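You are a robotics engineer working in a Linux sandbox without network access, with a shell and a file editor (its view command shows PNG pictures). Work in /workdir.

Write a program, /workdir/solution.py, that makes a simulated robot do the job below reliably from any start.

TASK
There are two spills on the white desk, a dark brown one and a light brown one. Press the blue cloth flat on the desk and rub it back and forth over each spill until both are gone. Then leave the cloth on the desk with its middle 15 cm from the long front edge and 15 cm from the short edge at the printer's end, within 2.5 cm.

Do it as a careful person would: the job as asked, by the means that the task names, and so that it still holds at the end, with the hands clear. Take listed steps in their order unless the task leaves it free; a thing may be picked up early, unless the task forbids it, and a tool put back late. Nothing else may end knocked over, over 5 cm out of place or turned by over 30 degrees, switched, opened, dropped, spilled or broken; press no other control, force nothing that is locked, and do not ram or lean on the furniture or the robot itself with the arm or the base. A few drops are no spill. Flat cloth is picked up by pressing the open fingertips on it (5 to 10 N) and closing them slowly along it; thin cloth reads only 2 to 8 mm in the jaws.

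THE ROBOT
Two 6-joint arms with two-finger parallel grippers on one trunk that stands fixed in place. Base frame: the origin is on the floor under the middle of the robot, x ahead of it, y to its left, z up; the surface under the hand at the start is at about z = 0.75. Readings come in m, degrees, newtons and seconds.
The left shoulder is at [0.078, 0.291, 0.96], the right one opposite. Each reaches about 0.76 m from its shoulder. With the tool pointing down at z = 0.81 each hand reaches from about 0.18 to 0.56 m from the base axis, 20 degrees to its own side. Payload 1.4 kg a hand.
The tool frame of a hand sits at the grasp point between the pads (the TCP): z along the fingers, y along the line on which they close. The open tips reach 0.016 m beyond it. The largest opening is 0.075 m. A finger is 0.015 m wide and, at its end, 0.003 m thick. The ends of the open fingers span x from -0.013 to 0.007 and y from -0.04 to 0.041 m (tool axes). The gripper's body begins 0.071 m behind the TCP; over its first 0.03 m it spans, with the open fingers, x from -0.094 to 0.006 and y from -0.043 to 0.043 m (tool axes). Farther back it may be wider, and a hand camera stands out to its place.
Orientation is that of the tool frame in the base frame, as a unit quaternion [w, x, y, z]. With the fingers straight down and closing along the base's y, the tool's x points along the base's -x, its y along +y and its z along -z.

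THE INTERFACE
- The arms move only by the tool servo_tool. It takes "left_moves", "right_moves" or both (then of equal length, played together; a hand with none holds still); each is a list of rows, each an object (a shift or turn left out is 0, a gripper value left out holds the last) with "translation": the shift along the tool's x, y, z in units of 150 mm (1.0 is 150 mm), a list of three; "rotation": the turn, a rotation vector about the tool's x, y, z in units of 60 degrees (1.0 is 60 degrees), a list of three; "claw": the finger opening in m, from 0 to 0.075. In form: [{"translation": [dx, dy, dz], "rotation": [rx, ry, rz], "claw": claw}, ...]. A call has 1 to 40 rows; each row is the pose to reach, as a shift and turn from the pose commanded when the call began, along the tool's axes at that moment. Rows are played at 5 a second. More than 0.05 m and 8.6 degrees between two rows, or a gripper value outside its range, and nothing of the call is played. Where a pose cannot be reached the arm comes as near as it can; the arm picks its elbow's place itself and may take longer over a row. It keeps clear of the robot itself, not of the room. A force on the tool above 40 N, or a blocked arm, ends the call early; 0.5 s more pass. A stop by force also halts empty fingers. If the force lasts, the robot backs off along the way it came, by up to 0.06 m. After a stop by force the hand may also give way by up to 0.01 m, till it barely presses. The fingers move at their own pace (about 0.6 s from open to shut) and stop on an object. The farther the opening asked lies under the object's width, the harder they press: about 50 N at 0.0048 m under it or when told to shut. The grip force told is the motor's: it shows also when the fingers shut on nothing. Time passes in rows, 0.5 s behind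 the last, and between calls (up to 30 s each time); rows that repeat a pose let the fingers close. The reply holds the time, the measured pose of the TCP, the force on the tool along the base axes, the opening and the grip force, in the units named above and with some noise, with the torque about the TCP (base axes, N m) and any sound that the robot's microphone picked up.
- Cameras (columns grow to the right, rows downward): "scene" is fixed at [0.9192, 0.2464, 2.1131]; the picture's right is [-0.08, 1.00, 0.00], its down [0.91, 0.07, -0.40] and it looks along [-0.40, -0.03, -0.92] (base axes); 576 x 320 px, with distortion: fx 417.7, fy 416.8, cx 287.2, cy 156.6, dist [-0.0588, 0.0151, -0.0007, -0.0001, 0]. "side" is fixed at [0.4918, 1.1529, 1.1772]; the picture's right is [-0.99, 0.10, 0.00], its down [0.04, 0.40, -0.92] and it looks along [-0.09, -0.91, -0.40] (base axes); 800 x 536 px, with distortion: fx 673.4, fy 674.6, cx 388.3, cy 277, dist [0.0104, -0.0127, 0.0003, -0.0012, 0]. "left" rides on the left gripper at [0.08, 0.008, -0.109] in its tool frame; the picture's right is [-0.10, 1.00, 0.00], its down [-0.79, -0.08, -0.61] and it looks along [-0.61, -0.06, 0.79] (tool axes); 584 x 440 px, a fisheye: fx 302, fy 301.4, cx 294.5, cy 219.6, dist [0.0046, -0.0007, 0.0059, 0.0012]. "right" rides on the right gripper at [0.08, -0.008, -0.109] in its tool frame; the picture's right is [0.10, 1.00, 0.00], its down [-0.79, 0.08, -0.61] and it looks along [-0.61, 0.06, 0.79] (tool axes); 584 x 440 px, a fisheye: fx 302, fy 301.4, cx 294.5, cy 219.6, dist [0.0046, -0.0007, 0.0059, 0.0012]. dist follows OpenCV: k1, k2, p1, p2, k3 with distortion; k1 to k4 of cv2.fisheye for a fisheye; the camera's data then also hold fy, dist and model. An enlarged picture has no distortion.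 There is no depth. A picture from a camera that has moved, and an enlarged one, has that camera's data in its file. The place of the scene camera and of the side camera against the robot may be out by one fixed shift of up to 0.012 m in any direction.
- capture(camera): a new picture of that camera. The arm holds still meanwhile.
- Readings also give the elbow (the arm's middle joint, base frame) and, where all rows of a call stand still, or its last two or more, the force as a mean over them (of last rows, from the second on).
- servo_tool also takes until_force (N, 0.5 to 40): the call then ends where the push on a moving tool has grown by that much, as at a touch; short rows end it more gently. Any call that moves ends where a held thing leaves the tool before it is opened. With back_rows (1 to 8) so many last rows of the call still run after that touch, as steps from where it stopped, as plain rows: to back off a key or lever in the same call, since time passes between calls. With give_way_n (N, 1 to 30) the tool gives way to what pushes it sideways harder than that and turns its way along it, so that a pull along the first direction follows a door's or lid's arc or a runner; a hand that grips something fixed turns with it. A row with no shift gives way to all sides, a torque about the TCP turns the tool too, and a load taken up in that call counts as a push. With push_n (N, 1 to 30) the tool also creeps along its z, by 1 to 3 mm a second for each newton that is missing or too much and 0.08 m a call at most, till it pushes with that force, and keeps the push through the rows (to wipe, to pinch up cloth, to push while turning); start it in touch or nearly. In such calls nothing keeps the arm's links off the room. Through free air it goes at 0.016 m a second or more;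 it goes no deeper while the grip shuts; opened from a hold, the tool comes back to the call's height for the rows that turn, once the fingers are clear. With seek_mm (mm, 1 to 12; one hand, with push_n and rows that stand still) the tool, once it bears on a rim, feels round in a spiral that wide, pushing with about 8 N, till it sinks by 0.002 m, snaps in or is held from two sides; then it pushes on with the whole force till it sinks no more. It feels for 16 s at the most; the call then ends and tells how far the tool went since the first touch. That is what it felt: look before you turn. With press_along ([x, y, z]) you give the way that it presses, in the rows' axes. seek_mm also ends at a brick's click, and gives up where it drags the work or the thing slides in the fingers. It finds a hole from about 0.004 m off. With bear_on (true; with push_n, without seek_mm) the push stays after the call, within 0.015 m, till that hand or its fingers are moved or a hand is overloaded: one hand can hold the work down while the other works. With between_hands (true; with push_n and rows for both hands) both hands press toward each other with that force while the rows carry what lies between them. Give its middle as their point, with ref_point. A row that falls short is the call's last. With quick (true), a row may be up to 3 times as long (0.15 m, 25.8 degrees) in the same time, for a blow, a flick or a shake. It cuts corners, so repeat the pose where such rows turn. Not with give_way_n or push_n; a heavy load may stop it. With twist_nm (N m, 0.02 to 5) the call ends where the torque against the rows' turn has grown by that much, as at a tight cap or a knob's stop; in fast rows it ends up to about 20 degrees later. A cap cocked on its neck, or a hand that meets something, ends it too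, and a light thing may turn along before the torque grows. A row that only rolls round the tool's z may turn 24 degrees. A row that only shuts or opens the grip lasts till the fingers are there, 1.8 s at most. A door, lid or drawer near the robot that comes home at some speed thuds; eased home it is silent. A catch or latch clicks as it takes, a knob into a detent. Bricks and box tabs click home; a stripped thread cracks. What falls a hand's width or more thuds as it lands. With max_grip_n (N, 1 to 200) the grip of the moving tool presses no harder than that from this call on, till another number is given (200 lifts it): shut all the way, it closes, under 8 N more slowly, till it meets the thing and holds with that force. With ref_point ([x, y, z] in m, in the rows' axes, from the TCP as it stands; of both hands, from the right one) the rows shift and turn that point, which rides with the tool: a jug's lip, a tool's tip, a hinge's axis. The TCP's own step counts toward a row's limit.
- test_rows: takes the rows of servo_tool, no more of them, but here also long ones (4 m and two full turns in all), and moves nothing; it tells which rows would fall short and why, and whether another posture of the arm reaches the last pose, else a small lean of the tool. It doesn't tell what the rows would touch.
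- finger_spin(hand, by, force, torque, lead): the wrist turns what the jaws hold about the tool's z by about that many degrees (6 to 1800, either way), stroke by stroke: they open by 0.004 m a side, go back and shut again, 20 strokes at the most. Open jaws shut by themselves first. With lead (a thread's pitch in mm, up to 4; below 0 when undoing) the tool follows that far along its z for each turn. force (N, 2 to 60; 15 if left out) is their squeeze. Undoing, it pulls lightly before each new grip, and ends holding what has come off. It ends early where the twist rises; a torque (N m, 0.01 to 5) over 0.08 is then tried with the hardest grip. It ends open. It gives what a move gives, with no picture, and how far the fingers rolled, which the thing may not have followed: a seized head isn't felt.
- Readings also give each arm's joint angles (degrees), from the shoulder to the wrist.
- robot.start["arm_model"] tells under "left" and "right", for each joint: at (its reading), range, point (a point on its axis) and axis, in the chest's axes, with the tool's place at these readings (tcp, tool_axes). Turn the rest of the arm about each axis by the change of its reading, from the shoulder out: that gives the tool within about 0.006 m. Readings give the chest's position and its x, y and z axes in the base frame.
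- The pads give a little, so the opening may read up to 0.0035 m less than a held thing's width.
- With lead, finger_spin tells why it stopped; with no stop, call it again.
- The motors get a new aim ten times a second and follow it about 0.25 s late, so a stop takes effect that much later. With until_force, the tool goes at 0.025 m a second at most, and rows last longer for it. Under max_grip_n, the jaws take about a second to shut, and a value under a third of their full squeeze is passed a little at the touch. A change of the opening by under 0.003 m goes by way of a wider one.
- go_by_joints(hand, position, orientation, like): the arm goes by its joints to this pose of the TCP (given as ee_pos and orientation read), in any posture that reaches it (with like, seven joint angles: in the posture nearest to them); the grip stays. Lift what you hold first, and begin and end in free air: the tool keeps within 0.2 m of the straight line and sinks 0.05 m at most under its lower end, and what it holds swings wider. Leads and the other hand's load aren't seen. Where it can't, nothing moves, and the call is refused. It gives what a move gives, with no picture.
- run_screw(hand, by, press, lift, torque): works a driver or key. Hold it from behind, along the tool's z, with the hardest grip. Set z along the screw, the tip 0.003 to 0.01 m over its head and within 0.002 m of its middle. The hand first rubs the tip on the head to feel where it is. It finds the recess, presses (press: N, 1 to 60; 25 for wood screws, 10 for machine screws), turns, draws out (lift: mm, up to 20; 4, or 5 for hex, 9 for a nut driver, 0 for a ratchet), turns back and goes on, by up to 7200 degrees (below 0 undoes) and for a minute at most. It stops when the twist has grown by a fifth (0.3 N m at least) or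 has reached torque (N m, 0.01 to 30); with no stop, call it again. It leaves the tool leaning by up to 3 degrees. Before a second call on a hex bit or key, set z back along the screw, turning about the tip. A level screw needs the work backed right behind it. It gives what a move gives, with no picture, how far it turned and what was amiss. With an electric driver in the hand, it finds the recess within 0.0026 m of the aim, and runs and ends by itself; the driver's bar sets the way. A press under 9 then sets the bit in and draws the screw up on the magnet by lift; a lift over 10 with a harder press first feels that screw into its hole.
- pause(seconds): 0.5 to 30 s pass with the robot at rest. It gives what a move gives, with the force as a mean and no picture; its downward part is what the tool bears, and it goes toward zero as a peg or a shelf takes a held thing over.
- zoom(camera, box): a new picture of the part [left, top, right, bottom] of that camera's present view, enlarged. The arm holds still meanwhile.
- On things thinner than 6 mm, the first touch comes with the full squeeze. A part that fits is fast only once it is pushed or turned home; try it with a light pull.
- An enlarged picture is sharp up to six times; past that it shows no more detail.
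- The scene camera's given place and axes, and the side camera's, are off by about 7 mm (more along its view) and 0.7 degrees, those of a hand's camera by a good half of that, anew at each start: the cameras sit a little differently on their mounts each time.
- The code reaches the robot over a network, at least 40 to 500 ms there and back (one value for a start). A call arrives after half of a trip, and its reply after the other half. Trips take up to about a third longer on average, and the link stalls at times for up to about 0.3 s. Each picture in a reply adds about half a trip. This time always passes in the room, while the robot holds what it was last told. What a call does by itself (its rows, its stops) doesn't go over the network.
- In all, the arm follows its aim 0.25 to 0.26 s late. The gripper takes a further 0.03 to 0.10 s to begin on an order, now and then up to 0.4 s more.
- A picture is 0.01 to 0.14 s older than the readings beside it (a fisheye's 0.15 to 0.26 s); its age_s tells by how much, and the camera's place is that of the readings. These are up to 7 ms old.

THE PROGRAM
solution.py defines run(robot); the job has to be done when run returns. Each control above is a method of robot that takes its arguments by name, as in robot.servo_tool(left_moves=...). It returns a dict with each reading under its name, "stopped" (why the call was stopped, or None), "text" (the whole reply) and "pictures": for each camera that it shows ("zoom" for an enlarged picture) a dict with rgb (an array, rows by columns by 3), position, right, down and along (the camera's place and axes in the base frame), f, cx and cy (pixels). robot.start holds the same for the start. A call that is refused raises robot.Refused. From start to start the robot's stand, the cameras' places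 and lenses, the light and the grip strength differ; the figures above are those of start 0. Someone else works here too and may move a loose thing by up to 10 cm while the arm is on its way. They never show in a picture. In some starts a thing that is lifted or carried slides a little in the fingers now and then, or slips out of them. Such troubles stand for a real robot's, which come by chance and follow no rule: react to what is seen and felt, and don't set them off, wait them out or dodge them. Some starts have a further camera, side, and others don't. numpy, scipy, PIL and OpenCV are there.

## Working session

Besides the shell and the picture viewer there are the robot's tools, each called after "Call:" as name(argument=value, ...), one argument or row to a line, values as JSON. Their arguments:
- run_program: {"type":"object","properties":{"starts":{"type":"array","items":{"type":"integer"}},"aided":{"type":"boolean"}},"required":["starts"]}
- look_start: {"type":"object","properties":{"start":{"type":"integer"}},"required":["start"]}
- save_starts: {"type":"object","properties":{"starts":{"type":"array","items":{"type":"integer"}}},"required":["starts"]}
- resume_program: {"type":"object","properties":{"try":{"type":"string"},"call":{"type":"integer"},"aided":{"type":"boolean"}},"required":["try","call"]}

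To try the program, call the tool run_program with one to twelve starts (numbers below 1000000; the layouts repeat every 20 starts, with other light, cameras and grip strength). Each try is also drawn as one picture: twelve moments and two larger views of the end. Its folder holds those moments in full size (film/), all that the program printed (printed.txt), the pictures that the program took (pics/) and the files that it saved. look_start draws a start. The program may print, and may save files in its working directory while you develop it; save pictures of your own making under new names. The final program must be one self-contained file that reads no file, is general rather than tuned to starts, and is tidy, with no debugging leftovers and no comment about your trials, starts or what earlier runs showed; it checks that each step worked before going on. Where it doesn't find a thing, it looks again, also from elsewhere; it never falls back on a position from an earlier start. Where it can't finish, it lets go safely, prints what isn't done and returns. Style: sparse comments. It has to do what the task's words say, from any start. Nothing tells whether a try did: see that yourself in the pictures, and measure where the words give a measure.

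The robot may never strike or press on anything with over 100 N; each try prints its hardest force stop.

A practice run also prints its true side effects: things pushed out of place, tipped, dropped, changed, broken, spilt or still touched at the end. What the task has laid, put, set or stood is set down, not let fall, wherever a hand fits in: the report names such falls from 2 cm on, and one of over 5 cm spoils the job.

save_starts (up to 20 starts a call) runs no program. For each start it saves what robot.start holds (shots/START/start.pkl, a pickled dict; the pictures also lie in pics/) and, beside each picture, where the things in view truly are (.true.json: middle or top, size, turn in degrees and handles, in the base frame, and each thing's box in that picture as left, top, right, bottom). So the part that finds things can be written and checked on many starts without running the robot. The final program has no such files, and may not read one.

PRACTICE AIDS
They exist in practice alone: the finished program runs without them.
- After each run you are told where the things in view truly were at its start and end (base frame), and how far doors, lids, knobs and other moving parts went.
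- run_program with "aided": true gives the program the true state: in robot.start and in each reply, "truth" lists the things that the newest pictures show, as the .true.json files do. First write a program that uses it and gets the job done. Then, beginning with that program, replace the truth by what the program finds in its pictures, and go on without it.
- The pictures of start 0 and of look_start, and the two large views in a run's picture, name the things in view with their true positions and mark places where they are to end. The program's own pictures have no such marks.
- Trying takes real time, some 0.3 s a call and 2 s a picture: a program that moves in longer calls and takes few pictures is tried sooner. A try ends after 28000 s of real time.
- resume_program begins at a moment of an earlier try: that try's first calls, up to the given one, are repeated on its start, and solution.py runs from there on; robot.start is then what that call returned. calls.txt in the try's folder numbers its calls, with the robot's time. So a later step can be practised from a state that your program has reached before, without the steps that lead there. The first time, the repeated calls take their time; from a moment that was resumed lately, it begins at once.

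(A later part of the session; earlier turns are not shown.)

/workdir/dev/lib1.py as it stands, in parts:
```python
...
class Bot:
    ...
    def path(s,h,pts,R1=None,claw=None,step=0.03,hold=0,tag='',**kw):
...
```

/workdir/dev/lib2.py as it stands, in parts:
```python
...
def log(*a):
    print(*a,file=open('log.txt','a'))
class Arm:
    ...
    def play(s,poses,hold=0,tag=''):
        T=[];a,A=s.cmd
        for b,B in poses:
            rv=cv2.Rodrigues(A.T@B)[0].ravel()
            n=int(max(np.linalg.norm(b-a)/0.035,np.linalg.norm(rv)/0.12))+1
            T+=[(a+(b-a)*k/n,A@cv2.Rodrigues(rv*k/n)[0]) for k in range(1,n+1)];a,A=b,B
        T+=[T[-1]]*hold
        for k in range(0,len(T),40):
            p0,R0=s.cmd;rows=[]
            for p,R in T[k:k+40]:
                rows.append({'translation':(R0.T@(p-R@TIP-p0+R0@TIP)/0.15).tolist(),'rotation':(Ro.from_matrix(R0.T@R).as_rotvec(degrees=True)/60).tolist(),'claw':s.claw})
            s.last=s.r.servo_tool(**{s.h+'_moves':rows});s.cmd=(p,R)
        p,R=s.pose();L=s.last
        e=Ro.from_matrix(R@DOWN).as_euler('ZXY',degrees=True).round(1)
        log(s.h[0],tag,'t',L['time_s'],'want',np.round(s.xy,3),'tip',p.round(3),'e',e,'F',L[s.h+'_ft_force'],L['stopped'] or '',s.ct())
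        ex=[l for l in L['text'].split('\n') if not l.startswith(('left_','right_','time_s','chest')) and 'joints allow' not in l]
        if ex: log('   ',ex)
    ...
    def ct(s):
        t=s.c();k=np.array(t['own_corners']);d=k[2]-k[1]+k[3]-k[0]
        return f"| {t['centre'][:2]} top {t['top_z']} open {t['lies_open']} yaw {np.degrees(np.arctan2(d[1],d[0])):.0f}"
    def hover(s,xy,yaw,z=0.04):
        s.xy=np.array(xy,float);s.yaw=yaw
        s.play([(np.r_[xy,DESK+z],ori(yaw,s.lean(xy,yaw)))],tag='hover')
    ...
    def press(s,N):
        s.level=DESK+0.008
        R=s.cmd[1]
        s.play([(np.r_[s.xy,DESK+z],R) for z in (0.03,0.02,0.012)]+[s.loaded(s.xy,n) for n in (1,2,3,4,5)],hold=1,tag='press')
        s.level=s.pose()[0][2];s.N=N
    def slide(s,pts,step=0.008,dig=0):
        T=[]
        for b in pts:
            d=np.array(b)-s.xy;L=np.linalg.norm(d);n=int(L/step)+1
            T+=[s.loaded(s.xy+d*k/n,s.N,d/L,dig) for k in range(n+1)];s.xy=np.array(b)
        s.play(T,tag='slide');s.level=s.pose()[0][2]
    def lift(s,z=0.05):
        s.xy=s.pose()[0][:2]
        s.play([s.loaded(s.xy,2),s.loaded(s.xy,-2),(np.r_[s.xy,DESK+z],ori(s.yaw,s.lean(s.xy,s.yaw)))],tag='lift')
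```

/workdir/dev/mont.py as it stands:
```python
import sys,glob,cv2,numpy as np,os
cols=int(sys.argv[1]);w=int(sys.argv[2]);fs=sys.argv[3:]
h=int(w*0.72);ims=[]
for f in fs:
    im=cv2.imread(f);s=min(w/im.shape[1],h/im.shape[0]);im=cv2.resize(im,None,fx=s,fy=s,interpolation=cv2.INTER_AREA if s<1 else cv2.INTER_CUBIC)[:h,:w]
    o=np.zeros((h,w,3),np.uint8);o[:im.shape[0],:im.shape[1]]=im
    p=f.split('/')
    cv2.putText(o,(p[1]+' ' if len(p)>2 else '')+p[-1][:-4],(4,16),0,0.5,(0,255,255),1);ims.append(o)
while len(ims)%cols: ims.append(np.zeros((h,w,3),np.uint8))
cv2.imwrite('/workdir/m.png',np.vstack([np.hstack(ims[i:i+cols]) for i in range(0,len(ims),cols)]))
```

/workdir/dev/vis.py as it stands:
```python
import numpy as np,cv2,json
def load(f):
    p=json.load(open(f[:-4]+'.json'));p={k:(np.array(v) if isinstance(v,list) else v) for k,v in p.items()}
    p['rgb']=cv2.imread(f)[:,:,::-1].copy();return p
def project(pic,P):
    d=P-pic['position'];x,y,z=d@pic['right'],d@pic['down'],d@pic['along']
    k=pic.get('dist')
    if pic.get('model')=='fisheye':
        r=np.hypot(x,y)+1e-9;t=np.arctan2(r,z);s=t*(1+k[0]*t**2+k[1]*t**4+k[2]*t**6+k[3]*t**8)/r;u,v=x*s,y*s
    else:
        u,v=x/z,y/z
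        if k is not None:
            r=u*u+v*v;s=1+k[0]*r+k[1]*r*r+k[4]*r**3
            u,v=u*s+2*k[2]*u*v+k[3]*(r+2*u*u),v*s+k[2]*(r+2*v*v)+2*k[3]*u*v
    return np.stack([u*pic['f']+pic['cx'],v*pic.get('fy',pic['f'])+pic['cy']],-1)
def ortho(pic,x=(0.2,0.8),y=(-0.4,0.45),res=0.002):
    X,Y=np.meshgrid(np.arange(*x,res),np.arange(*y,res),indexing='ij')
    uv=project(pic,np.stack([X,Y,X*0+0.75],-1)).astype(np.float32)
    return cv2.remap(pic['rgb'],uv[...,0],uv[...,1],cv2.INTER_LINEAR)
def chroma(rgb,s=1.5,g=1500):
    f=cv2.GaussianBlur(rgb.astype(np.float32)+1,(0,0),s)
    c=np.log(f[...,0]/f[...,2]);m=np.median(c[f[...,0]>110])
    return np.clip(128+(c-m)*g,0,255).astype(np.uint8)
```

```bash
cd /workdir; RS=$(ls -d runs/* | tail -4); for R in $RS; do grep -v 'hover\|lift' $R/log.txt | sed 's/ t [0-9.]*//; s/  */ /g; s/slide //'; done; python3 dev/mont.py 4 430 $(for R in $RS; do ls $R/pics/*.png | grep -v '/000_\|scene'; done)
```

```text
cfg 6 0.075 3 0.008
r press want [ 0.586 -0.076] tip [ 0.586 -0.074 0.76 ] e [ 6. 0.6 -27. ] F [-2.6, -1.4, 5.8] | [0.639, -0.072] top 0.753 open 1.0 yaw 5
r want [ 0.378 -0.07 ] tip [ 0.368 -0.072 0.754] e [6. 0.1 2.9] F [4.4, 1.8, 3.1] | [0.432, -0.055] top 0.752 open 1.0 yaw 22
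l press want [ 0.431 -0.035] tip [ 0.429 -0.034 0.755] e [ -0.2 0.1 -10.4] F [-1.8, 3.5, 3.2] | [0.431, -0.055] top 0.753 open 1.0 yaw 22
l want [0.43 0.02] tip [0.432 0.03 0.752] e [ 0.1 -1.9 -1.5] F [-3.3, 1.2, 5.4] | [0.433, 0.004] top 0.757 open 1.0 yaw 22
l want [0.43 0.06] tip [0.431 0.065 0.751] e [ 0.2 -2.2 -0.5] F [3.7, -4.1, 6.3] | [0.431, 0.038] top 0.759 open 1.0 yaw 22
l want [0.43 0.1 ] tip [0.43 0.104 0.751] e [ 0.2 -2.1 0.2] F [4.0, -5.6, 7.0] | [0.429, 0.076] top 0.76 open 1.0 yaw 22
l press want [0.429 0.076] tip [0.428 0.077 0.753] e [-0.1 0.3 0.2] F [0.4, -0.8, 2.6] | [0.429, 0.075] top 0.759 open 1.0 yaw 22
l want [0.43 0.12] tip [0.429 0.124 0.751] e [ 0.1 -1.9 0.2] F [4.5, -4.4, 5.4] | [0.428, 0.101] top 0.781 open 0.87 yaw 18
l want [0.43 0.04] tip [0.427 0.03 0.753] e [-0.3 0.2 0.9] F [-6.2, 6.3, 4.9] | [0.43, 0.033] top 0.753 open 1.0 yaw 22
l want [0.41 0.12] tip [0.411 0.122 0.751] e [-0. -2.1 -0.1] F [5.3, -4.5, 4.4] | [0.413, 0.11] top 0.771 open 0.93 yaw 23
l want [0.41 0.04] tip [0.407 0.031 0.753] e [0.2 0.5 0.5] F [-4.5, 4.4, 4.5] | [0.412, 0.034] top 0.755 open 1.0 yaw 21
l want [0.43 0.12] tip [0.431 0.125 0.751] e [ 0.1 -1.8 0.3] F [3.9, -4.0, 5.7] | [0.425, 0.095] top 0.781 open 0.81 yaw 18
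l want [0.43 0.04] tip [0.426 0.031 0.753] e [-0.2 0.5 0.5] F [-5.7, 4.7, 5.1] | [0.428, 0.034] top 0.754 open 1.0 yaw 22
l want [0.45 0.12] tip [0.45 0.124 0.751] e [ 0.2 -1.8 0.2] F [3.1, -3.5, 5.3] | [0.443, 0.095] top 0.777 open 0.8 yaw 21
l want [0.45 0.04] tip [0.445 0.031 0.753] e [-0.1 0.8 -0.7] F [8.2, -3.2, 6.4] | [0.446, 0.034] top 0.754 open 1.0 yaw 23
l press want [0.447 0.054] tip [0.445 0.056 0.754] e [0.3 0.7 0.3] F [-5.0, 2.8, 2.9] | [0.446, 0.034] top 0.756 open 1.0 yaw 22
l want [0.43 0.19] tip [0.426 0.197 0.751] e [-0.2 -1.9 0.8] F [3.3, -4.0, 5.3] | [0.426, 0.169] top 0.767 open 0.98 yaw 25
l want [0.43 0.23] tip [0.426 0.235 0.75 ] e [ 0. -1.9 1. ] F [1.7, -3.5, 6.1] | [0.426, 0.205] top 0.767 open 0.96 yaw 25
l want [0.43 0.27] tip [0.427 0.274 0.75 ] e [ 0.1 -1.9 1.1] F [4.3, -3.3, 6.3] | [0.427, 0.241] top 0.769 open 0.95 yaw 27
l press want [0.427 0.241] tip [0.423 0.241 0.753] e [-0.1 -0.2 0.6] F [-1.3, 0.4, 1.1] | [0.427, 0.241] top 0.769 open 0.94 yaw 27
l want [0.43 0.29] tip [0.428 0.296 0.751] e [ 0.1 -1.3 0.3] F [5.0, -3.3, 3.6] | [0.428, 0.262] top 0.782 open 0.74 yaw 20
l want [0.43 0.21] tip [0.425 0.202 0.752] e [-0.2 0.6 0.7] F [-4.1, 3.8, 5.0] | [0.43, 0.214] top 0.754 open 0.98 yaw 26
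l want [0.41 0.29] tip [0.407 0.293 0.75 ] e [-0.1 -1.5 1. ] F [7.1, -4.0, 4.3] | [0.413, 0.282] top 0.764 open 0.8 yaw 33
l want [0.41 0.21] tip [0.406 0.202 0.752] e [0.1 0.6 0.5] F [-4.7, 3.2, 4.8] | [0.411, 0.217] top 0.764 open 0.9 yaw 26
l want [0.43 0.29] tip [0.427 0.296 0.75 ] e [ 0. -1.4 0.2] F [-4.0, -1.8, 5.1] | [0.425, 0.277] top 0.764 open 0.8 yaw 35
l want [0.43 0.21] tip [0.426 0.202 0.751] e [-0.2 0.2 1.1] F [-6.3, 3.7, 5.5] | [0.427, 0.215] top 0.761 open 0.95 yaw 29
l want [0.45 0.29] tip [0.446 0.295 0.75 ] e [ 0.5 -1.4 0.3] F [-4.9, -1.9, 3.3] | [0.443, 0.281] top 0.766 open 0.82 yaw 38
l want [0.45 0.21] tip [0.446 0.202 0.752] e [-0.1 0.7 0.6] F [-4.3, 3.9, 4.6] | [0.446, 0.215] top 0.761 open 0.94 yaw 30
l want [0.43 0.1 ] tip [0.426 0.094 0.753] e [-0.2 1.1 0.8] F [-5.7, 5.7, 6.1] | [0.435, 0.112] top 0.774 open 0.88 yaw 21
cfg 6 0.075 0 0.008
r press want [ 0.586 -0.076] tip [ 0.583 -0.074 0.755] e [ 6. 0.5 -26.6] F [1.7, 0.8, 4.7] | [0.638, -0.072] top 0.752 open 1.0 yaw 5
r want [ 0.378 -0.07 ] tip [ 0.372 -0.072 0.752] e [ 6.3 -0.2 1.9] F [6.6, 2.8, 2.8] | [0.429, -0.074] top 0.752 open 1.0 yaw 5
l press want [ 0.429 -0.055] tip [ 0.427 -0.053 0.757] e [ -0.2 0.3 -14.7] F [-3.3, 3.4, 3.8] | [0.429, -0.075] top 0.753 open 1.0 yaw 5
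l want [0.43 0.02] tip [0.433 0.031 0.753] e [ 0.2 -1.6 -1.7] F [1.4, -3.4, 5.0] | [0.433, 0.006] top 0.756 open 1.0 yaw 5
l want [0.43 0.06] tip [0.43 0.066 0.752] e [-0. -1.8 -0.2] F [6.5, -5.3, 7.2] | [0.43, 0.041] top 0.76 open 1.0 yaw 5
l want [0.43 0.1 ] tip [0.429 0.106 0.752] e [ 0.1 -1.7 0.3] F [3.9, -4.8, 6.1] | [0.428, 0.08] top 0.762 open 1.0 yaw 5
l press want [0.428 0.08 ] tip [0.426 0.082 0.754] e [-0.1 0.3 0.3] F [-3.6, 2.5, 3.1] | [0.428, 0.08] top 0.761 open 1.0 yaw 5
l want [0.43 0.12] tip [0.43 0.122 0.753] e [0.3 0.5 0.3] F [5.1, -4.3, 6.1] | [0.428, 0.093] top 0.774 open 0.83 yaw 5
l want [0.43 0.04] tip [0.427 0.033 0.753] e [-0.2 -1.7 0.2] F [-8.5, 7.3, 5.1] | [0.429, 0.034] top 0.754 open 0.97 yaw 2
l want [0.41 0.12] tip [0.409 0.119 0.752] e [ 0.1 -0.3 0.5] F [3.9, -3.9, 6.3] | [0.416, 0.089] top 0.776 open 0.78 yaw -6
l want [0.41 0.04] tip [0.407 0.034 0.753] e [-0.1 -1.7 0.6] F [-6.4, 5.9, 4.8] | [0.415, 0.037] top 0.754 open 0.98 yaw -3
l want [0.43 0.12] tip [0.431 0.121 0.753] e [-0. 0.2 0.3] F [5.3, -5.6, 5.5] | [0.425, 0.082] top 0.787 open 0.7 yaw 11
l want [0.43 0.04] tip [0.426 0.033 0.753] e [-0.1 -2.2 0.8] F [-5.2, 5.1, 4.2] | [0.425, 0.028] top 0.76 open 0.9 yaw 2
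l want [0.45 0.12] tip [0.45 0.12 0.752] e [ 0. -0.1 0.3] F [-2.0, -2.2, 6.4] | [0.439, 0.078] top 0.788 open 0.68 yaw 23
l want [0.45 0.04] tip [0.444 0.033 0.753] e [-0.5 -1.5 -0.7] F [-7.3, 5.9, 4.6] | [0.435, 0.03] top 0.765 open 0.89 yaw 8
l press want [0.435 0.051] tip [0.435 0.054 0.754] e [ 0. 0.6 -0.1] F [0.6, 1.1, 3.0] | [0.435, 0.031] top 0.768 open 0.93 yaw 12
l want [0.43 0.19] tip [0.442 0.181 0.752] e [-0.1 -4.9 -2.5] F [4.8, -5.5, 4.0] | [0.44, 0.052] top 0.76 open 0.97 yaw 25
l want [0.43 0.23] tip [0.443 0.219 0.753] e [-0.2 -5.2 -2.6] F [7.4, -6.9, 4.3] | [0.44, 0.052] top 0.76 open 0.97 yaw 25
l want [0.43 0.27] tip [0.438 0.267 0.751] e [-0.3 -3.7 -1.4] F [4.6, -4.3, 3.0] | [0.44, 0.052] top 0.76 open 0.97 yaw 25
l press want [0.44 0.052] tip [0.439 0.054 0.754] e [-0.1 0.5 0. ] F [-3.0, 0.8, 4.0] | [0.44, 0.052] top 0.76 open 0.97 yaw 25
l want [0.43 0.29] tip [0.427 0.291 0.751] e [-0.1 0.3 1. ] F [2.8, -2.4, 4.5] | [0.422, 0.242] top 0.773 open 0.54 yaw 32
l want [0.43 0.21] tip [0.426 0.203 0.75 ] e [-0.3 -2.1 0.9] F [-4.6, 4.1, 4.6] | [0.425, 0.202] top 0.77 open 0.72 yaw 27
l want [0.41 0.29] tip [0.409 0.285 0.75 ] e [ 0.1 -1.1 0.3] F [6.0, -3.5, 4.6] | [0.412, 0.239] top 0.779 open 0.49 yaw 21
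l want [0.41 0.21] tip [0.406 0.203 0.75 ] e [-0.1 -2.4 0.5] F [-3.8, 2.9, 5.9] | [0.412, 0.203] top 0.767 open 0.71 yaw 20
l want [0.43 0.29] tip [0.428 0.292 0.751] e [-0. 0.3 0.2] F [-4.4, -1.5, 5.1] | [0.422, 0.245] top 0.783 open 0.46 yaw 22
l want [0.43 0.21] tip [0.425 0.202 0.751] e [-0.2 -2.3 0.6] F [-4.3, 2.8, 4.3] | [0.424, 0.203] top 0.767 open 0.71 yaw 21
l want [0.45 0.29] tip [0.448 0.293 0.751] e [-0.1 0.3 0.3] F [-5.5, -2.0, 5.2] | [0.434, 0.243] top 0.775 open 0.47 yaw 21
l want [0.45 0.21] tip [0.446 0.201 0.751] e [-0.1 -2.2 0.7] F [-5.5, 1.4, 4.3] | [0.436, 0.203] top 0.767 open 0.73 yaw 24
l want [0.43 0.1 ] tip [0.426 0.094 0.752] e [-0.2 -1.8 0.8] F [-4.1, 3.6, 5.8] | [0.422, 0.101] top 0.767 open 0.75 yaw 14
cfg 6 0.02 0 0.008
r press want [ 0.586 -0.076] tip [ 0.579 -0.076 0.749] e [ 6.1 0. -25.5] F [-6.1, -2.0, 3.4] | [0.639, -0.072] top 0.752 open 1.0 yaw 5
r want [ 0.378 -0.07 ] tip [ 0.379 -0.073 0.752] e [ 6.4 -0.8 0. ] F [6.2, 3.5, 7.3] | [0.442, -0.069] top 0.752 open 1.0 yaw 5
l press want [ 0.441 -0.049] tip [ 0.437 -0.046 0.753] e [ -0.1 0.2 -15.2] F [0.0, 0.0, 3.9] | [0.441, -0.069] top 0.754 open 1.0 yaw 5
l want [0.43 0.02] tip [0.434 0.026 0.753] e [ 0.1 -1.8 -2.2] F [5.8, -7.3, 6.4] | [0.437, 0.001] top 0.754 open 1.0 yaw 6
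l want [0.43 0.06] tip [0.431 0.066 0.753] e [-0.1 -1.7 -0.5] F [4.6, -4.9, 8.3] | [0.436, 0.041] top 0.759 open 1.0 yaw 6
l want [0.43 0.1 ] tip [0.43 0.105 0.752] e [-0.1 -1.6 -0.2] F [5.4, -5.9, 7.2] | [0.435, 0.08] top 0.761 open 1.0 yaw 7
l press want [0.435 0.08 ] tip [0.433 0.083 0.752] e [-0.1 0.5 0.3] F [-3.4, 2.6, 1.1] | [0.435, 0.08] top 0.76 open 1.0 yaw 7
l want [0.43 0.12] tip [0.431 0.12 0.751] e [ 0.3 0.7 -0.2] F [0.9, -3.8, 6.6] | [0.432, 0.109] top 0.774 open 0.93 yaw 10
l want [0.43 0.04] tip [0.425 0.04 0.752] e [-0.2 -0.5 0.7] F [-5.5, 5.8, 4.0] | [0.428, 0.043] top 0.753 open 1.0 yaw 3
l want [0.41 0.12] tip [0.411 0.119 0.751] e [ 0.2 0.3 -0.1] F [3.8, -4.9, 5.4] | [0.413, 0.106] top 0.77 open 0.92 yaw 4
l want [0.41 0.04] tip [0.405 0.039 0.752] e [-0.1 -0.3 0.8] F [-6.6, 7.4, 6.1] | [0.408, 0.041] top 0.752 open 1.0 yaw 1
l want [0.43 0.12] tip [0.429 0.121 0.751] e [0.2 0.7 0.6] F [2.4, -3.5, 6.7] | [0.425, 0.108] top 0.777 open 0.88 yaw 20
l want [0.43 0.04] tip [0.425 0.04 0.752] e [-0.2 -0.5 1. ] F [-3.9, 4.7, 4.3] | [0.427, 0.042] top 0.756 open 1.0 yaw 7
l want [0.45 0.12] tip [0.448 0.121 0.751] e [-0. 0.8 0.2] F [4.6, -4.2, 5.6] | [0.444, 0.108] top 0.769 open 0.85 yaw 28
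l want [0.45 0.04] tip [0.443 0.038 0.752] e [-0.1 -0.2 -0.5] F [8.0, -1.4, 6.7] | [0.445, 0.041] top 0.759 open 0.99 yaw 12
l press want [0.445 0.061] tip [0.443 0.062 0.752] e [0.2 0.3 0.3] F [-5.1, 2.7, 1.8] | [0.445, 0.041] top 0.759 open 0.99 yaw 12
l want [0.43 0.19] tip [0.429 0.194 0.752] e [-0.1 -1.8 0.1] F [4.0, -3.9, 6.6] | [0.438, 0.165] top 0.766 open 0.98 yaw 19
l want [0.43 0.23] tip [0.428 0.235 0.752] e [ 0.1 -1.8 0.5] F [5.1, -5.1, 5.4] | [0.436, 0.206] top 0.771 open 0.95 yaw 18
l want [0.43 0.27] tip [0.429 0.275 0.752] e [ 0.1 -1.7 0.6] F [4.2, -4.2, 5.9] | [0.436, 0.244] top 0.775 open 0.92 yaw 18
l press want [0.436 0.244] tip [0.433 0.244 0.753] e [-0.1 -0.2 0.6] F [-0.5, 0.4, 2.0] | [0.436, 0.244] top 0.773 open 0.91 yaw 18
l want [0.43 0.29] tip [0.428 0.291 0.751] e [0.1 0.8 1. ] F [4.8, -3.9, 4.9] | [0.43, 0.272] top 0.774 open 0.73 yaw 23
l want [0.43 0.21] tip [0.425 0.21 0.751] e [-0.2 -0.5 0.9] F [-7.1, 4.1, 6.2] | [0.43, 0.224] top 0.767 open 0.89 yaw 20
l want [0.41 0.29] tip [0.409 0.288 0.751] e [-0.1 0.3 0.5] F [2.8, -3.0, 6.7] | [0.416, 0.27] top 0.769 open 0.68 yaw 24
l want [0.41 0.21] tip [0.405 0.208 0.751] e [-0.3 -0.9 0.5] F [-4.7, 3.2, 5.5] | [0.413, 0.224] top 0.768 open 0.88 yaw 20
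l want [0.43 0.29] tip [0.426 0.292 0.751] e [-0. 1. 0.3] F [-5.3, -2.5, 5.3] | [0.427, 0.275] top 0.767 open 0.68 yaw 28
l want [0.43 0.21] tip [0.425 0.209 0.751] e [-0.2 -0.7 0.7] F [-7.4, 4.2, 6.1] | [0.43, 0.223] top 0.761 open 0.86 yaw 20
l want [0.45 0.29] tip [0.445 0.293 0.751] e [0.1 0.8 0.8] F [-3.7, -2.2, 5.1] | [0.445, 0.275] top 0.768 open 0.69 yaw 30
l want [0.45 0.21] tip [0.445 0.208 0.751] e [-0.2 -0.6 0.8] F [-4.9, 2.9, 4.8] | [0.449, 0.222] top 0.762 open 0.86 yaw 22
l want [0.43 0.1 ] tip [0.425 0.099 0.751] e [-0.1 -0.5 0.8] F [-3.5, 4.8, 5.3] | [0.433, 0.113] top 0.762 open 0.83 yaw 14
cfg 10 0.075 3 0.016
r press want [ 0.586 -0.076] tip [ 0.583 -0.073 0.757] e [ 6.3 0.6 -26.5] F [-1.7, 0.0, 5.2] | [0.639, -0.072] top 0.752 open 1.0 yaw 5
r want [ 0.378 -0.07 ] tip [ 0.37 -0.07 0.754] e [6. 0.6 2.2] F [4.9, 2.0, 4.7] | [0.434, -0.068] top 0.754 open 1.0 yaw 11
l press want [ 0.434 -0.048] tip [ 0.431 -0.045 0.754] e [ 0.1 0.5 -13.3] F [-3.5, 2.9, 3.4] | [0.434, -0.068] top 0.753 open 1.0 yaw 11
l want [0.43 0.02] tip [0.442 0.022 0.754] e [ 0.1 -2.5 -4.2] F [4.4, -8.5, 12.0] | [0.445, -0.003] top 0.756 open 1.0 yaw 10
l want [0.43 0.06] tip [0.439 0.066 0.754] e [ 0.1 -1.9 -2.3] F [2.6, -6.2, 11.4] | [0.444, 0.042] top 0.761 open 1.0 yaw 11
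l want [0.43 0.1 ] tip [0.437 0.106 0.754] e [ 0.1 -1.3 -1.8] F [-1.3, -5.2, 11.3] | [0.443, 0.083] top 0.763 open 1.0 yaw 12
l press want [0.443 0.083] tip [0.442 0.086 0.754] e [-0. 0.1 0.3] F [-0.1, 0.3, 2.7] | [0.443, 0.083] top 0.763 open 1.0 yaw 12
l want [0.43 0.12] tip [0.434 0.126 0.754] e [-0.2 -0.1 -1.4] F [6.6, -7.0, 9.9] | [0.44, 0.119] top 0.773 open 0.95 yaw 23
l want [0.43 0.04] tip [0.423 0.042 0.753] e [-0.4 3.1 1.3] F [-8.5, 9.5, 8.9] | [0.433, 0.06] top 0.775 open 0.88 yaw 15
l want [0.41 0.12] tip [0.416 0.127 0.754] e [-0. -0.1 -1.5] F [7.0, -7.0, 10.1] | [0.426, 0.12] top 0.773 open 0.93 yaw 32
l want [0.41 0.04] tip [0.402 0.041 0.754] e [-0.5 3. 1. ] F [-3.3, 4.8, 9.1] | [0.419, 0.07] top 0.786 open 0.8 yaw 31
l want [0.43 0.12] tip [0.43 0.134 0.753] e [ 0.6 1.3 -0.1] F [0.1, -4.1, 10.0] | [0.432, 0.126] top 0.766 open 0.88 yaw 31
l want [0.43 0.04] tip [0.422 0.039 0.754] e [-0. 3.1 1.5] F [-7.8, 10.0, 8.9] | [0.432, 0.068] top 0.781 open 0.79 yaw 26
l want [0.45 0.12] tip [0.45 0.133 0.753] e [ 0.2 1.3 -0.2] F [3.3, -6.4, 11.0] | [0.446, 0.123] top 0.766 open 0.81 yaw 24
l want [0.45 0.04] tip [0.44 0.039 0.753] e [-0.5 3.1 -0.2] F [-4.8, 6.2, 8.9] | [0.443, 0.064] top 0.767 open 0.83 yaw 17
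l press want [0.443 0.084] tip [0.442 0.085 0.754] e [ 0.2 0.5 -0.1] F [0.9, -1.2, 3.3] | [0.443, 0.064] top 0.767 open 0.83 yaw 17
l want [0.43 0.19] tip [0.431 0.202 0.753] e [-0.1 0.6 -0.3] F [3.5, -4.1, 11.3] | [0.437, 0.159] top 0.778 open 0.87 yaw 31
l want [0.43 0.23] tip [0.432 0.241 0.753] e [ 0.3 -0.3 -0.3] F [3.5, -5.4, 9.8] | [0.438, 0.199] top 0.778 open 0.86 yaw 30
l want [0.43 0.27] tip [0.432 0.282 0.753] e [-0.1 -0.5 -0.1] F [3.3, -4.3, 10.1] | [0.438, 0.241] top 0.778 open 0.86 yaw 30
l press want [0.438 0.241] tip [0.436 0.241 0.753] e [ 0.1 -0.3 0.5] F [-3.1, 0.3, 2.2] | [0.438, 0.241] top 0.776 open 0.86 yaw 30
l want [0.43 0.29] tip [0.43 0.302 0.752] e [-0.1 0.5 0.2] F [5.6, -4.4, 9.1] | [0.435, 0.289] top 0.764 open 0.78 yaw 28
l want [0.43 0.21] tip [0.427 0.205 0.752] e [-0.4 1.8 0.6] F [-6.2, 4.8, 8.9] | [0.432, 0.229] top 0.767 open 0.83 yaw 19
l want [0.41 0.29] tip [0.412 0.301 0.752] e [-0.3 1. -0.3] F [6.2, -5.1, 8.7] | [0.421, 0.289] top 0.766 open 0.79 yaw 28
l want [0.41 0.21] tip [0.408 0.206 0.752] e [-0.3 1.8 0.2] F [-4.8, 3.2, 9.2] | [0.416, 0.236] top 0.773 open 0.77 yaw 23
l want [0.43 0.29] tip [0.428 0.303 0.751] e [ 0.1 1.5 -0.1] F [-7.2, -4.0, 9.5] | [0.43, 0.297] top 0.767 open 0.78 yaw 27
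l want [0.43 0.21] tip [0.427 0.206 0.752] e [-0.1 1.9 0.5] F [-3.7, 4.1, 8.2] | [0.429, 0.233] top 0.763 open 0.81 yaw 19
l want [0.45 0.29] tip [0.448 0.305 0.752] e [0.3 1.3 0.1] F [-4.9, -2.5, 8.7] | [0.442, 0.293] top 0.763 open 0.82 yaw 21
l want [0.45 0.21] tip [0.447 0.206 0.752] e [-0.2 2.2 0.5] F [-5.7, 5.0, 9.6] | [0.444, 0.23] top 0.763 open 0.84 yaw 8
l want [0.43 0.1 ] tip [0.424 0.099 0.753] e [-0.4 2.9 0.9] F [-3.6, 5.2, 7.8] | [0.424, 0.122] top 0.765 open 0.8 yaw 4
```

View /workdir/m.png

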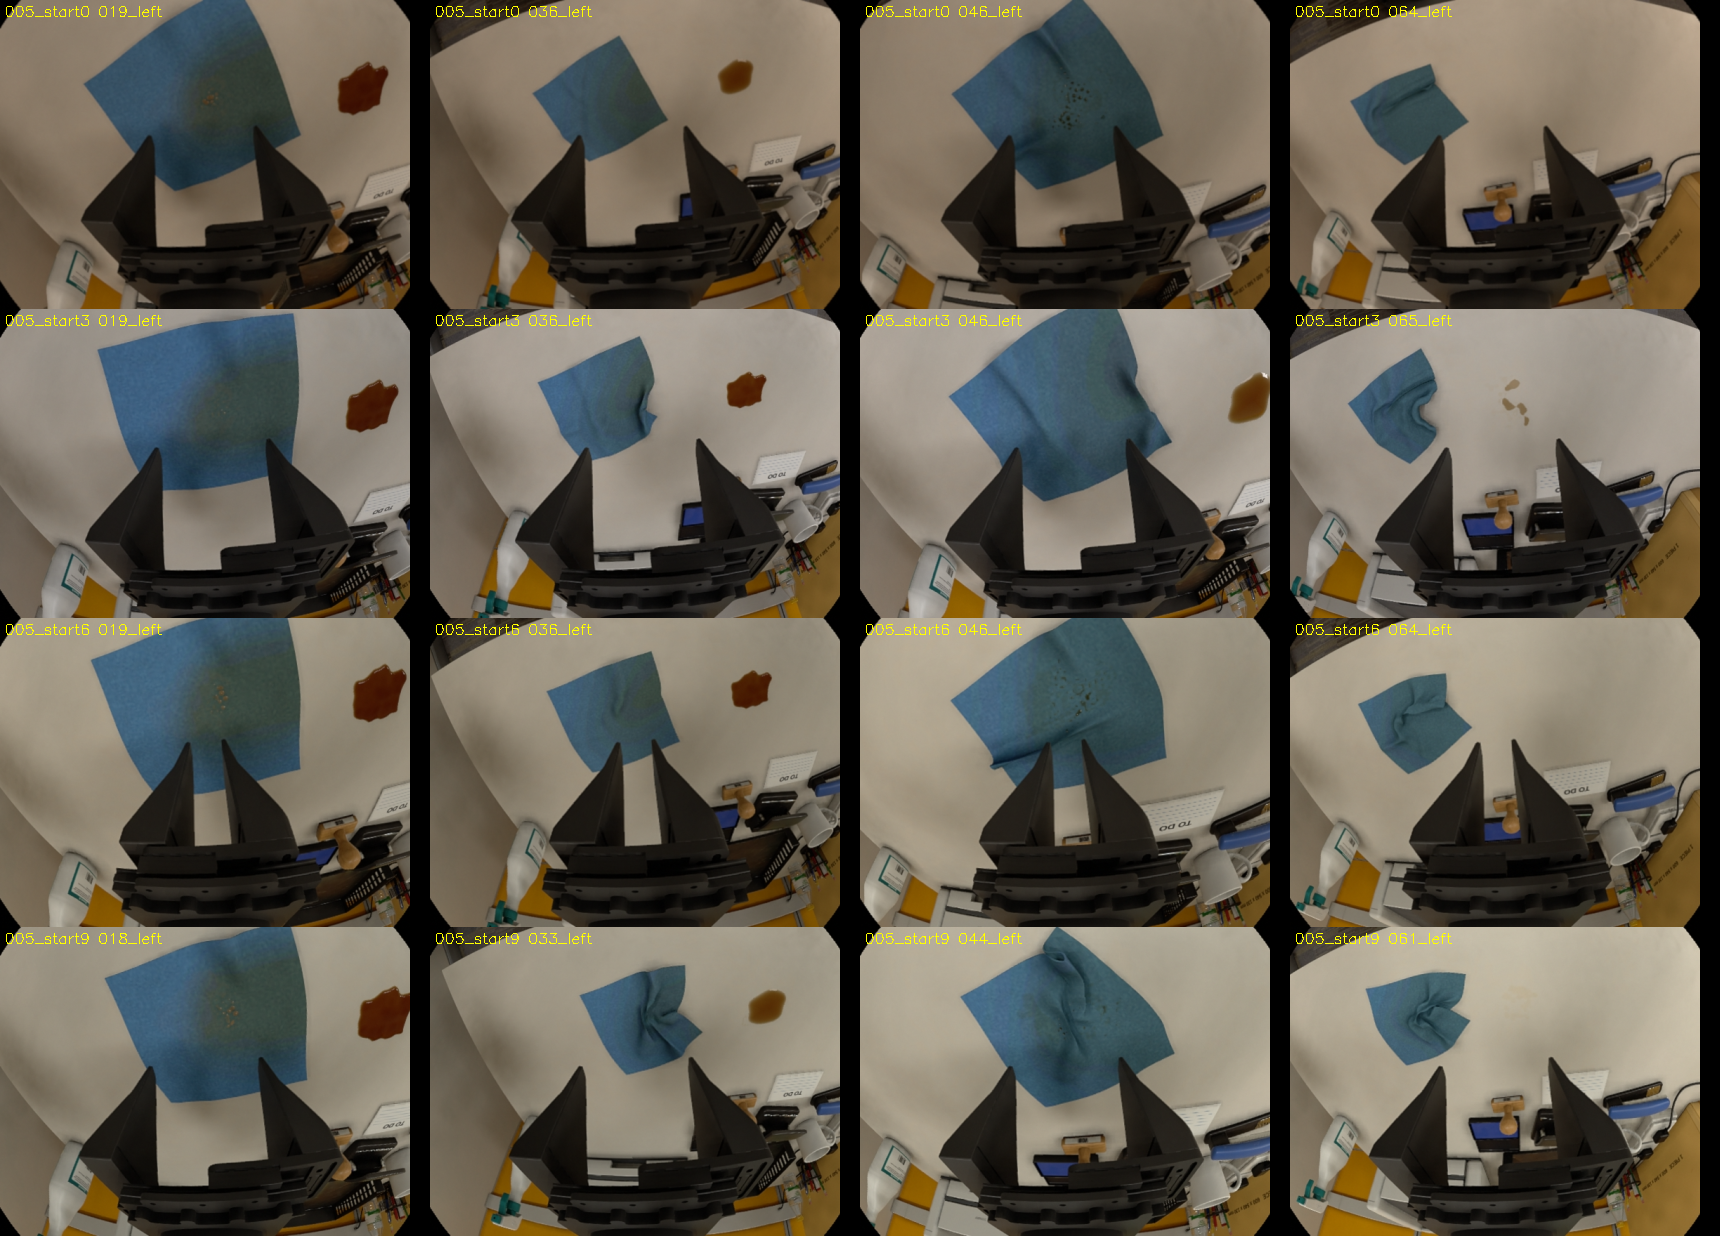

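```bash
cd /workdir; python3 - <<'E'
import sys;sys.path.insert(0,'dev')
from vis import *
rows=[]
for f in ['0/pics/064','3/pics/065','6/pics/064','9/pics/061']:
    p=load(f'runs/005_start{f}_left.png');o=ortho(p,(0.28,0.55),(-0.02,0.38),0.001)
    rows.append(np.vstack([o[...,::-1],cv2.cvtColor(chroma(o,2,1200),cv2.COLOR_GRAY2BGR)]))
cv2.imwrite('m2.png',np.hstack(rows))
s=open('dev/lib2.py').read()
s=s.replace("log(s.h[0],tag,'t',L['time_s'],'want',np.round(s.xy,3),'tip',p.round(3),'e',e,'F',L[s.h+'_ft_force'],","log(tag[:2],*p.round(3),'r',e[1],'F',L[s.h+'_ft_force'][2],")
s=s.replace("""f"| {t['centre'][:2]} top {t['top_z']} open {t['lies_open']} yaw ""","""f"{t['centre'][0]} {t['centre'][1]} o{t['lies_open']} y""")
open('dev/lib2.py','w').write(s)
E
cat dev/lib2.py > solution.py; cat >> solution.py <<'E'
def run(robot):
    k={417.7:0,406.2:1,403.5:2,370.2:3}[robot.start['pictures']['scene']['f']]
    N,amp,dig,step=[(5,0.04,9,0.008),(5,0.04,9,0.004),(6,0.02,0,0.008),(5,0.02,9,0.006)][k]
    log('cfg',N,amp,dig,step)
    r=Arm(robot,'right');l=Arm(robot,'left')
    l.hover([0.33,0.28],-20,0.2)
    c=np.array(l.c()['centre'][:2])
    r.hover(c+[-0.052,-0.004],6);r.press(5);r.slide([[0.43-0.052,-0.07]],0.012);r.lift()
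    r.hover([0.35,-0.25],30,0.2)
    l.last=r.last
    for y in (0.08,0.25):
        c=np.array(l.c()['centre'][:2]);l.claw=0.075
        l.hover(c+[0,0.02],0);l.press(N)
        l.slide([[0.43,y+0.02]],dig=8)
        l.lift()
        c=np.array(l.c()['centre'][:2])
        l.hover(c,0);l.press(N)
        for x in (0.43,0.42,0.44):
            l.slide([[x,y+amp]],step,dig)
            if x==0.44: robot.capture(camera='left')
            l.slide([[x,y-amp]],step,dig)
        if y>0.2: robot.capture(camera='left');l.slide([[0.43,0.1]],step,dig)
        l.lift()
    l.hover([0.40,y],0,0.17);robot.capture(camera='left')
E
```

```text
(no output)
```

Call:
run_program(
  starts=[0,3,9],
  aided=true,
)

```text
start 0: the program ran to its end; ended at 95 s after 38 calls; force stops 0; side effects: none; picture: runs/006_start0/film.png
truly, at the start (base frame, m): cleaning cloth middle [0.638, -0.072, 0.751], its own corners [[0.549, 0.0, 0.751], [0.566, -0.157, 0.751], [0.723, -0.142, 0.751], [0.706, 0.014, 0.751]], 100% lying open; desk right end top [0.47, 0.23, 0.75], turned -90.0 degrees; spray bottle trigger middle [0.664, -0.219, 0.975], turned to -0.0 degrees (shut 0.0, open 20.0); rubber stamp middle [0.615, 0.245, 0.789], turned -85.0 degrees; spray bottle middle [0.7, -0.225, 0.885], turned -10.0 degrees; index card middle [0.588, 0.375, 0.751], turned -87.0 degrees
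truly, at the end (base frame, m): cleaning cloth middle [0.429, 0.113, 0.751], its own corners [[0.361, 0.198, 0.751], [0.345, 0.045, 0.751], [0.501, 0.036, 0.751], [0.497, 0.191, 0.751]], 95% lying open; desk right end top [0.47, 0.23, 0.75], turned -90.0 degrees; rubber stamp middle [0.615, 0.245, 0.789], turned -85.0 degrees; index card middle [0.588, 0.375, 0.751], turned -87.0 degrees; spray bottle trigger middle [0.664, -0.219, 0.975], turned to -0.0 degrees (shut 0.0, open 20.0); hole punch lever middle [0.69, 0.356, 0.808], turned to -0.0 degrees (shut 0.0, open 16.0); ink pad middle [0.698, 0.212, 0.758], turned -90.0 degrees; hole punch middle [0.7, 0.355, 0.769], turned -98.0 degrees; stapler arm middle [0.62, 0.519, 0.791], turned to -0.0 degrees (shut 0.0, open 9.0); spray bottle middle [0.7, -0.225, 0.885], turned -10.0 degrees; stapler middle [0.62, 0.52, 0.766], turned -76.0 degrees; ink pad lid middle [0.772, 0.212, 0.753], turned to 180.0 degrees (shut 0.0, open 180.0); mug middle [0.745, 0.51, 0.797], turned 110.0 degrees
truly, parts that move: spray bottle trigger turns from 0 (shut) to 20 (open) degrees: -0 at the start, -0 to -0 on the way, -0 at the end; hole punch lever turns from 0 (shut) to 16 (open) degrees: -0 at the start, -0 to -0 on the way, -0 at the end; stapler arm turns from 0 (shut) to 9 (open) degrees: -0 at the start, -0 to -0 on the way, -0 at the end; printer toner door turns from 0 (shut) to 88 (open) degrees: -0 at the start, -0 to -0 on the way, -0 at the end; top drawer unit drawer slides from 0 (shut) to 455 (open) mm: 0 at the start, 0 to 0 on the way, 0 at the end; ink pad lid turns from 0 (shut) to 180 (open) degrees: 180 at the start, 180 to 180 on the way, 180 at the end; printer power button slides from 0 (shut) to 2 (open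) mm: -0 at the start, -0 to -0 on the way, -0 at the end; printer paper drawer slides from 0 (shut) to 320 (open) mm: 0 at the start, 0 to 0 on the way, 0 at the end

start 3: the program ran to its end; ended at 121 s after 38 calls; force stops 0; side effects: none; picture: runs/006_start3/film.png
truly, at the start (base frame, m): cleaning cloth middle [0.638, -0.072, 0.751], its own corners [[0.549, 0.0, 0.751], [0.566, -0.157, 0.751], [0.723, -0.142, 0.751], [0.706, 0.014, 0.751]], 100% lying open; desk right end top [0.47, 0.23, 0.75], turned -90.0 degrees; rubber stamp middle [0.615, 0.245, 0.789], turned -85.0 degrees; spray bottle trigger middle [0.664, -0.219, 0.975], turned to -0.0 degrees (shut 0.0, open 20.0); index card middle [0.588, 0.375, 0.751], turned -87.0 degrees; ink pad middle [0.698, 0.212, 0.758], turned -90.0 degrees
truly, at the end (base frame, m): cleaning cloth middle [0.428, 0.115, 0.751], its own corners [[0.371, 0.21, 0.751], [0.336, 0.063, 0.751], [0.487, 0.025, 0.751], [0.509, 0.18, 0.751]], 96% lying open; desk right end top [0.47, 0.23, 0.75], turned -90.0 degrees; rubber stamp middle [0.615, 0.245, 0.789], turned -85.0 degrees; index card middle [0.588, 0.375, 0.751], turned -87.0 degrees; spray bottle trigger middle [0.664, -0.219, 0.975], turned to -0.0 degrees (shut 0.0, open 20.0); hole punch lever middle [0.69, 0.356, 0.808], turned to -0.0 degrees (shut 0.0, open 16.0); ink pad middle [0.698, 0.212, 0.758], turned -90.0 degrees; hole punch middle [0.7, 0.355, 0.769], turned -98.0 degrees; spray bottle middle [0.7, -0.225, 0.885], turned -10.0 degrees; stapler arm middle [0.62, 0.519, 0.791], turned to -0.0 degrees (shut 0.0, open 9.0); stapler middle [0.62, 0.52, 0.766], turned -76.0 degrees; ink pad lid middle [0.772, 0.212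, 0.753], turned to 180.0 degrees (shut 0.0, open 180.0)
truly, parts that move: spray bottle trigger turns from 0 (shut) to 20 (open) degrees: -0 at the start, -0 to -0 on the way, -0 at the end; hole punch lever turns from 0 (shut) to 16 (open) degrees: -0 at the start, -0 to -0 on the way, -0 at the end; stapler arm turns from 0 (shut) to 9 (open) degrees: -0 at the start, -0 to -0 on the way, -0 at the end; printer toner door turns from 0 (shut) to 88 (open) degrees: -0 at the start, -0 to -0 on the way, -0 at the end; top drawer unit drawer slides from 0 (shut) to 455 (open) mm: 0 at the start, 0 to 0 on the way, 0 at the end; ink pad lid turns from 0 (shut) to 180 (open) degrees: 180 at the start, 180 to 180 on the way, 180 at the end; printer power button slides from 0 (shut) to 2 (open) mm: -0 at the start, -0 to -0 on the way, -0 at the end; printer paper drawer slides from 0 (shut) to 320 (open) mm: 0 at the start, 0 to 0 on the way, 0 at the end

start 9: the program ran to its end; ended at 79 s after 38 calls; force stops 0; side effects: none; picture: runs/006_start9/film.png
truly, at the start (base frame, m): cleaning cloth middle [0.638, -0.072, 0.751], its own corners [[0.549, 0.0, 0.751], [0.566, -0.157, 0.751], [0.723, -0.142, 0.751], [0.706, 0.014, 0.751]], 100% lying open; desk right end top [0.47, 0.23, 0.75], turned -90.0 degrees; spray bottle trigger middle [0.664, -0.219, 0.975], turned to -0.0 degrees (shut 0.0, open 20.0); rubber stamp middle [0.615, 0.245, 0.789], turned -85.0 degrees; spray bottle middle [0.7, -0.225, 0.885], turned -10.0 degrees
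truly, at the end (base frame, m): cleaning cloth middle [0.42, 0.102, 0.751], its own corners [[0.407, 0.209, 0.751], [0.321, 0.114, 0.751], [0.417, -0.008, 0.751], [0.518, 0.111, 0.751]], 91% lying open; desk right end top [0.47, 0.23, 0.75], turned -90.0 degrees; rubber stamp middle [0.615, 0.245, 0.789], turned -85.0 degrees; index card middle [0.588, 0.375, 0.751], turned -87.0 degrees; spray bottle trigger middle [0.664, -0.219, 0.975], turned to -0.0 degrees (shut 0.0, open 20.0); hole punch lever middle [0.69, 0.356, 0.808], turned to -0.0 degrees (shut 0.0, open 16.0); ink pad middle [0.698, 0.212, 0.758], turned -90.0 degrees; hole punch middle [0.7, 0.355, 0.769], turned -98.0 degrees; spray bottle middle [0.7, -0.225, 0.885], turned -10.0 degrees; stapler arm middle [0.62, 0.519, 0.791], turned to -0.0 degrees (shut 0.0, open 9.0); stapler middle [0.62, 0.52, 0.766], turned -76.0 degrees; ink pad lid middle [0.772, 0.212, 0.753], turned to 180.0 degrees (shut 0.0, open 180.0)
truly, parts that move: spray bottle trigger turns from 0 (shut) to 20 (open) degrees: -0 at the start, -0 to -0 on the way, -0 at the end; hole punch lever turns from 0 (shut) to 16 (open) degrees: -0 at the start, -0 to -0 on the way, -0 at the end; stapler arm turns from 0 (shut) to 9 (open) degrees: -0 at the start, -0 to -0 on the way, -0 at the end; printer toner door turns from 0 (shut) to 88 (open) degrees: -0 at the start, -0 to -0 on the way, -0 at the end; top drawer unit drawer slides from 0 (shut) to 455 (open) mm: 0 at the start, 0 to 0 on the way, 0 at the end; ink pad lid turns from 0 (shut) to 180 (open) degrees: 180 at the start, 180 to 180 on the way, 180 at the end; printer power button slides from 0 (shut) to 2 (open) mm: -0 at the start, -0 to -0 on the way, -0 at the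 end; printer paper drawer slides from 0 (shut) to 320 (open) mm: 0 at the start, 0 to 0 on the way, 0 at the end
```

```bash
cd /workdir; RS=$(ls -d runs/* | tail -3); for R in $RS; do grep -v '^ho\|^li\|^pr' $R/log.txt | sed 's/0\././g'; done; python3 dev/mont.py 4 400 $(for R in $RS; do ls $R/pics/*.png | grep -v '/000_\|scene'; done); python3 -c "
import cv2,numpy as np
cv2.imwrite('m.png',np.vstack([cv2.imread('m2.png')[:,:1600],cv2.imread('m.png')]))"
```

```text
cfg 5 .04 9 .008
sl .367 -.072 .754 r .0 F 1.5  .431 -.055 o1.0 y23
sl .429 .105 .754 r -6.0 F 5.8  .422 .077 o1.0 y18
sl .429 .123 .755 r -7.2 F 5.6  .427 .115 o.96 y20
sl .427 .034 .757 r 7.1 F 5.0  .428 .037 o1.0 y17
sl .419 .124 .755 r -6.9 F 4.5  .418 .117 o.98 y19
sl .417 .034 .757 r 7.0 F 3.8  .42 .037 o1.0 y18
sl .439 .126 .755 r -6.5 F 4.1  .433 .117 o.93 y20
sl .438 .034 .757 r 7.0 F 3.6  .434 .038 o1.0 y14
sl .428 .271 .754 r -6.7 F 6.1  .426 .241 o.96 y14
sl .428 .294 .755 r -7.5 F 5.4  .427 .282 o.87 y16
sl .426 .206 .756 r 7.3 F 4.5  .428 .216 o.96 y5
sl .419 .293 .755 r -7.2 F 4.9  .425 .281 o.88 y16
sl .416 .205 .756 r 7.3 F 5.2  .423 .212 o.96 y14
sl .436 .295 .754 r -7.0 F 4.6  .433 .284 o.84 y13
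sl .436 .205 .755 r 7.2 F 5.5  .433 .217 o.94 y1
sl .427 .099 .757 r 7.8 F 4.0  .429 .113 o.94 y-3
cfg 5 .04 9 .004
sl .371 -.073 .752 r -.4 F 3.2  .429 -.075 o1.0 y4
sl .429 .105 .755 r -5.5 F 5.6  .427 .079 o1.0 y2
sl .43 .123 .756 r -7.5 F 6.0  .428 .116 o.99 y3
sl .427 .035 .759 r 7.5 F 5.0  .43 .037 o1.0 y-1
sl .419 .125 .755 r -6.7 F 5.0  .42 .119 o1.0 y2
sl .418 .036 .759 r 7.3 F 4.8  .422 .038 o1.0 y1
sl .438 .126 .755 r -6.3 F 3.3  .435 .119 o1.0 y1
sl .437 .034 .759 r 7.2 F 5.5  .437 .036 o1.0 y-2
sl .429 .272 .755 r -6.9 F 5.1  .427 .244 o1.0 y-1
sl .427 .293 .755 r -7.6 F 5.4  .428 .284 o.93 y1
sl .426 .208 .757 r 7.7 F 5.5  .427 .22 o.98 y-5
sl .419 .295 .755 r -7.3 F 3.8  .423 .285 o.9 y5
sl .417 .207 .757 r 7.3 F 5.2  .422 .217 o.95 y3
sl .437 .295 .755 r -6.9 F 3.0  .433 .287 o.86 y3
sl .436 .207 .757 r 7.6 F 5.3  .432 .221 o.95 y-9
sl .427 .1 .758 r 8.1 F 4.4  .428 .115 o.96 y-13
cfg 5 .02 9 .006
sl .37 -.07 .754 r .5 F 4.4  .435 -.063 o1.0 y16
sl .437 .097 .757 r -7.6 F 7.1  .44 .072 o1.0 y13
sl .436 .096 .757 r -8.0 F 5.2  .438 .089 o.97 y15
sl .428 .052 .756 r 6.8 F 4.2  .431 .055 o1.0 y9
sl .425 .098 .757 r -8.4 F 5.5  .426 .092 o.95 y6
sl .419 .053 .756 r 6.8 F 2.6  .419 .056 o1.0 y2
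sl .441 .101 .757 r -7.2 F 5.7  .431 .096 o.92 y-3
sl .438 .052 .756 r 6.7 F 3.4  .428 .057 o1.0 y-10
sl .435 .269 .756 r -6.7 F 5.8  .425 .248 o.95 y-26
sl .428 .272 .757 r -7.6 F 5.5  .427 .265 o.93 y-31
sl .428 .222 .755 r 6.5 F 3.5  .426 .227 o.95 y-34
sl .423 .27 .757 r -7.7 F 5.2  .423 .264 o.9 y-32
sl .419 .224 .755 r 6.4 F 3.2  .419 .231 o.95 y-35
sl .439 .273 .756 r -6.7 F 5.5  .429 .271 o.89 y-38
sl .437 .223 .755 r 6.5 F 4.5  .429 .234 o.92 y-45
sl .429 .095 .756 r 7.5 F 4.6  .42 .102 o.91 y-47
```

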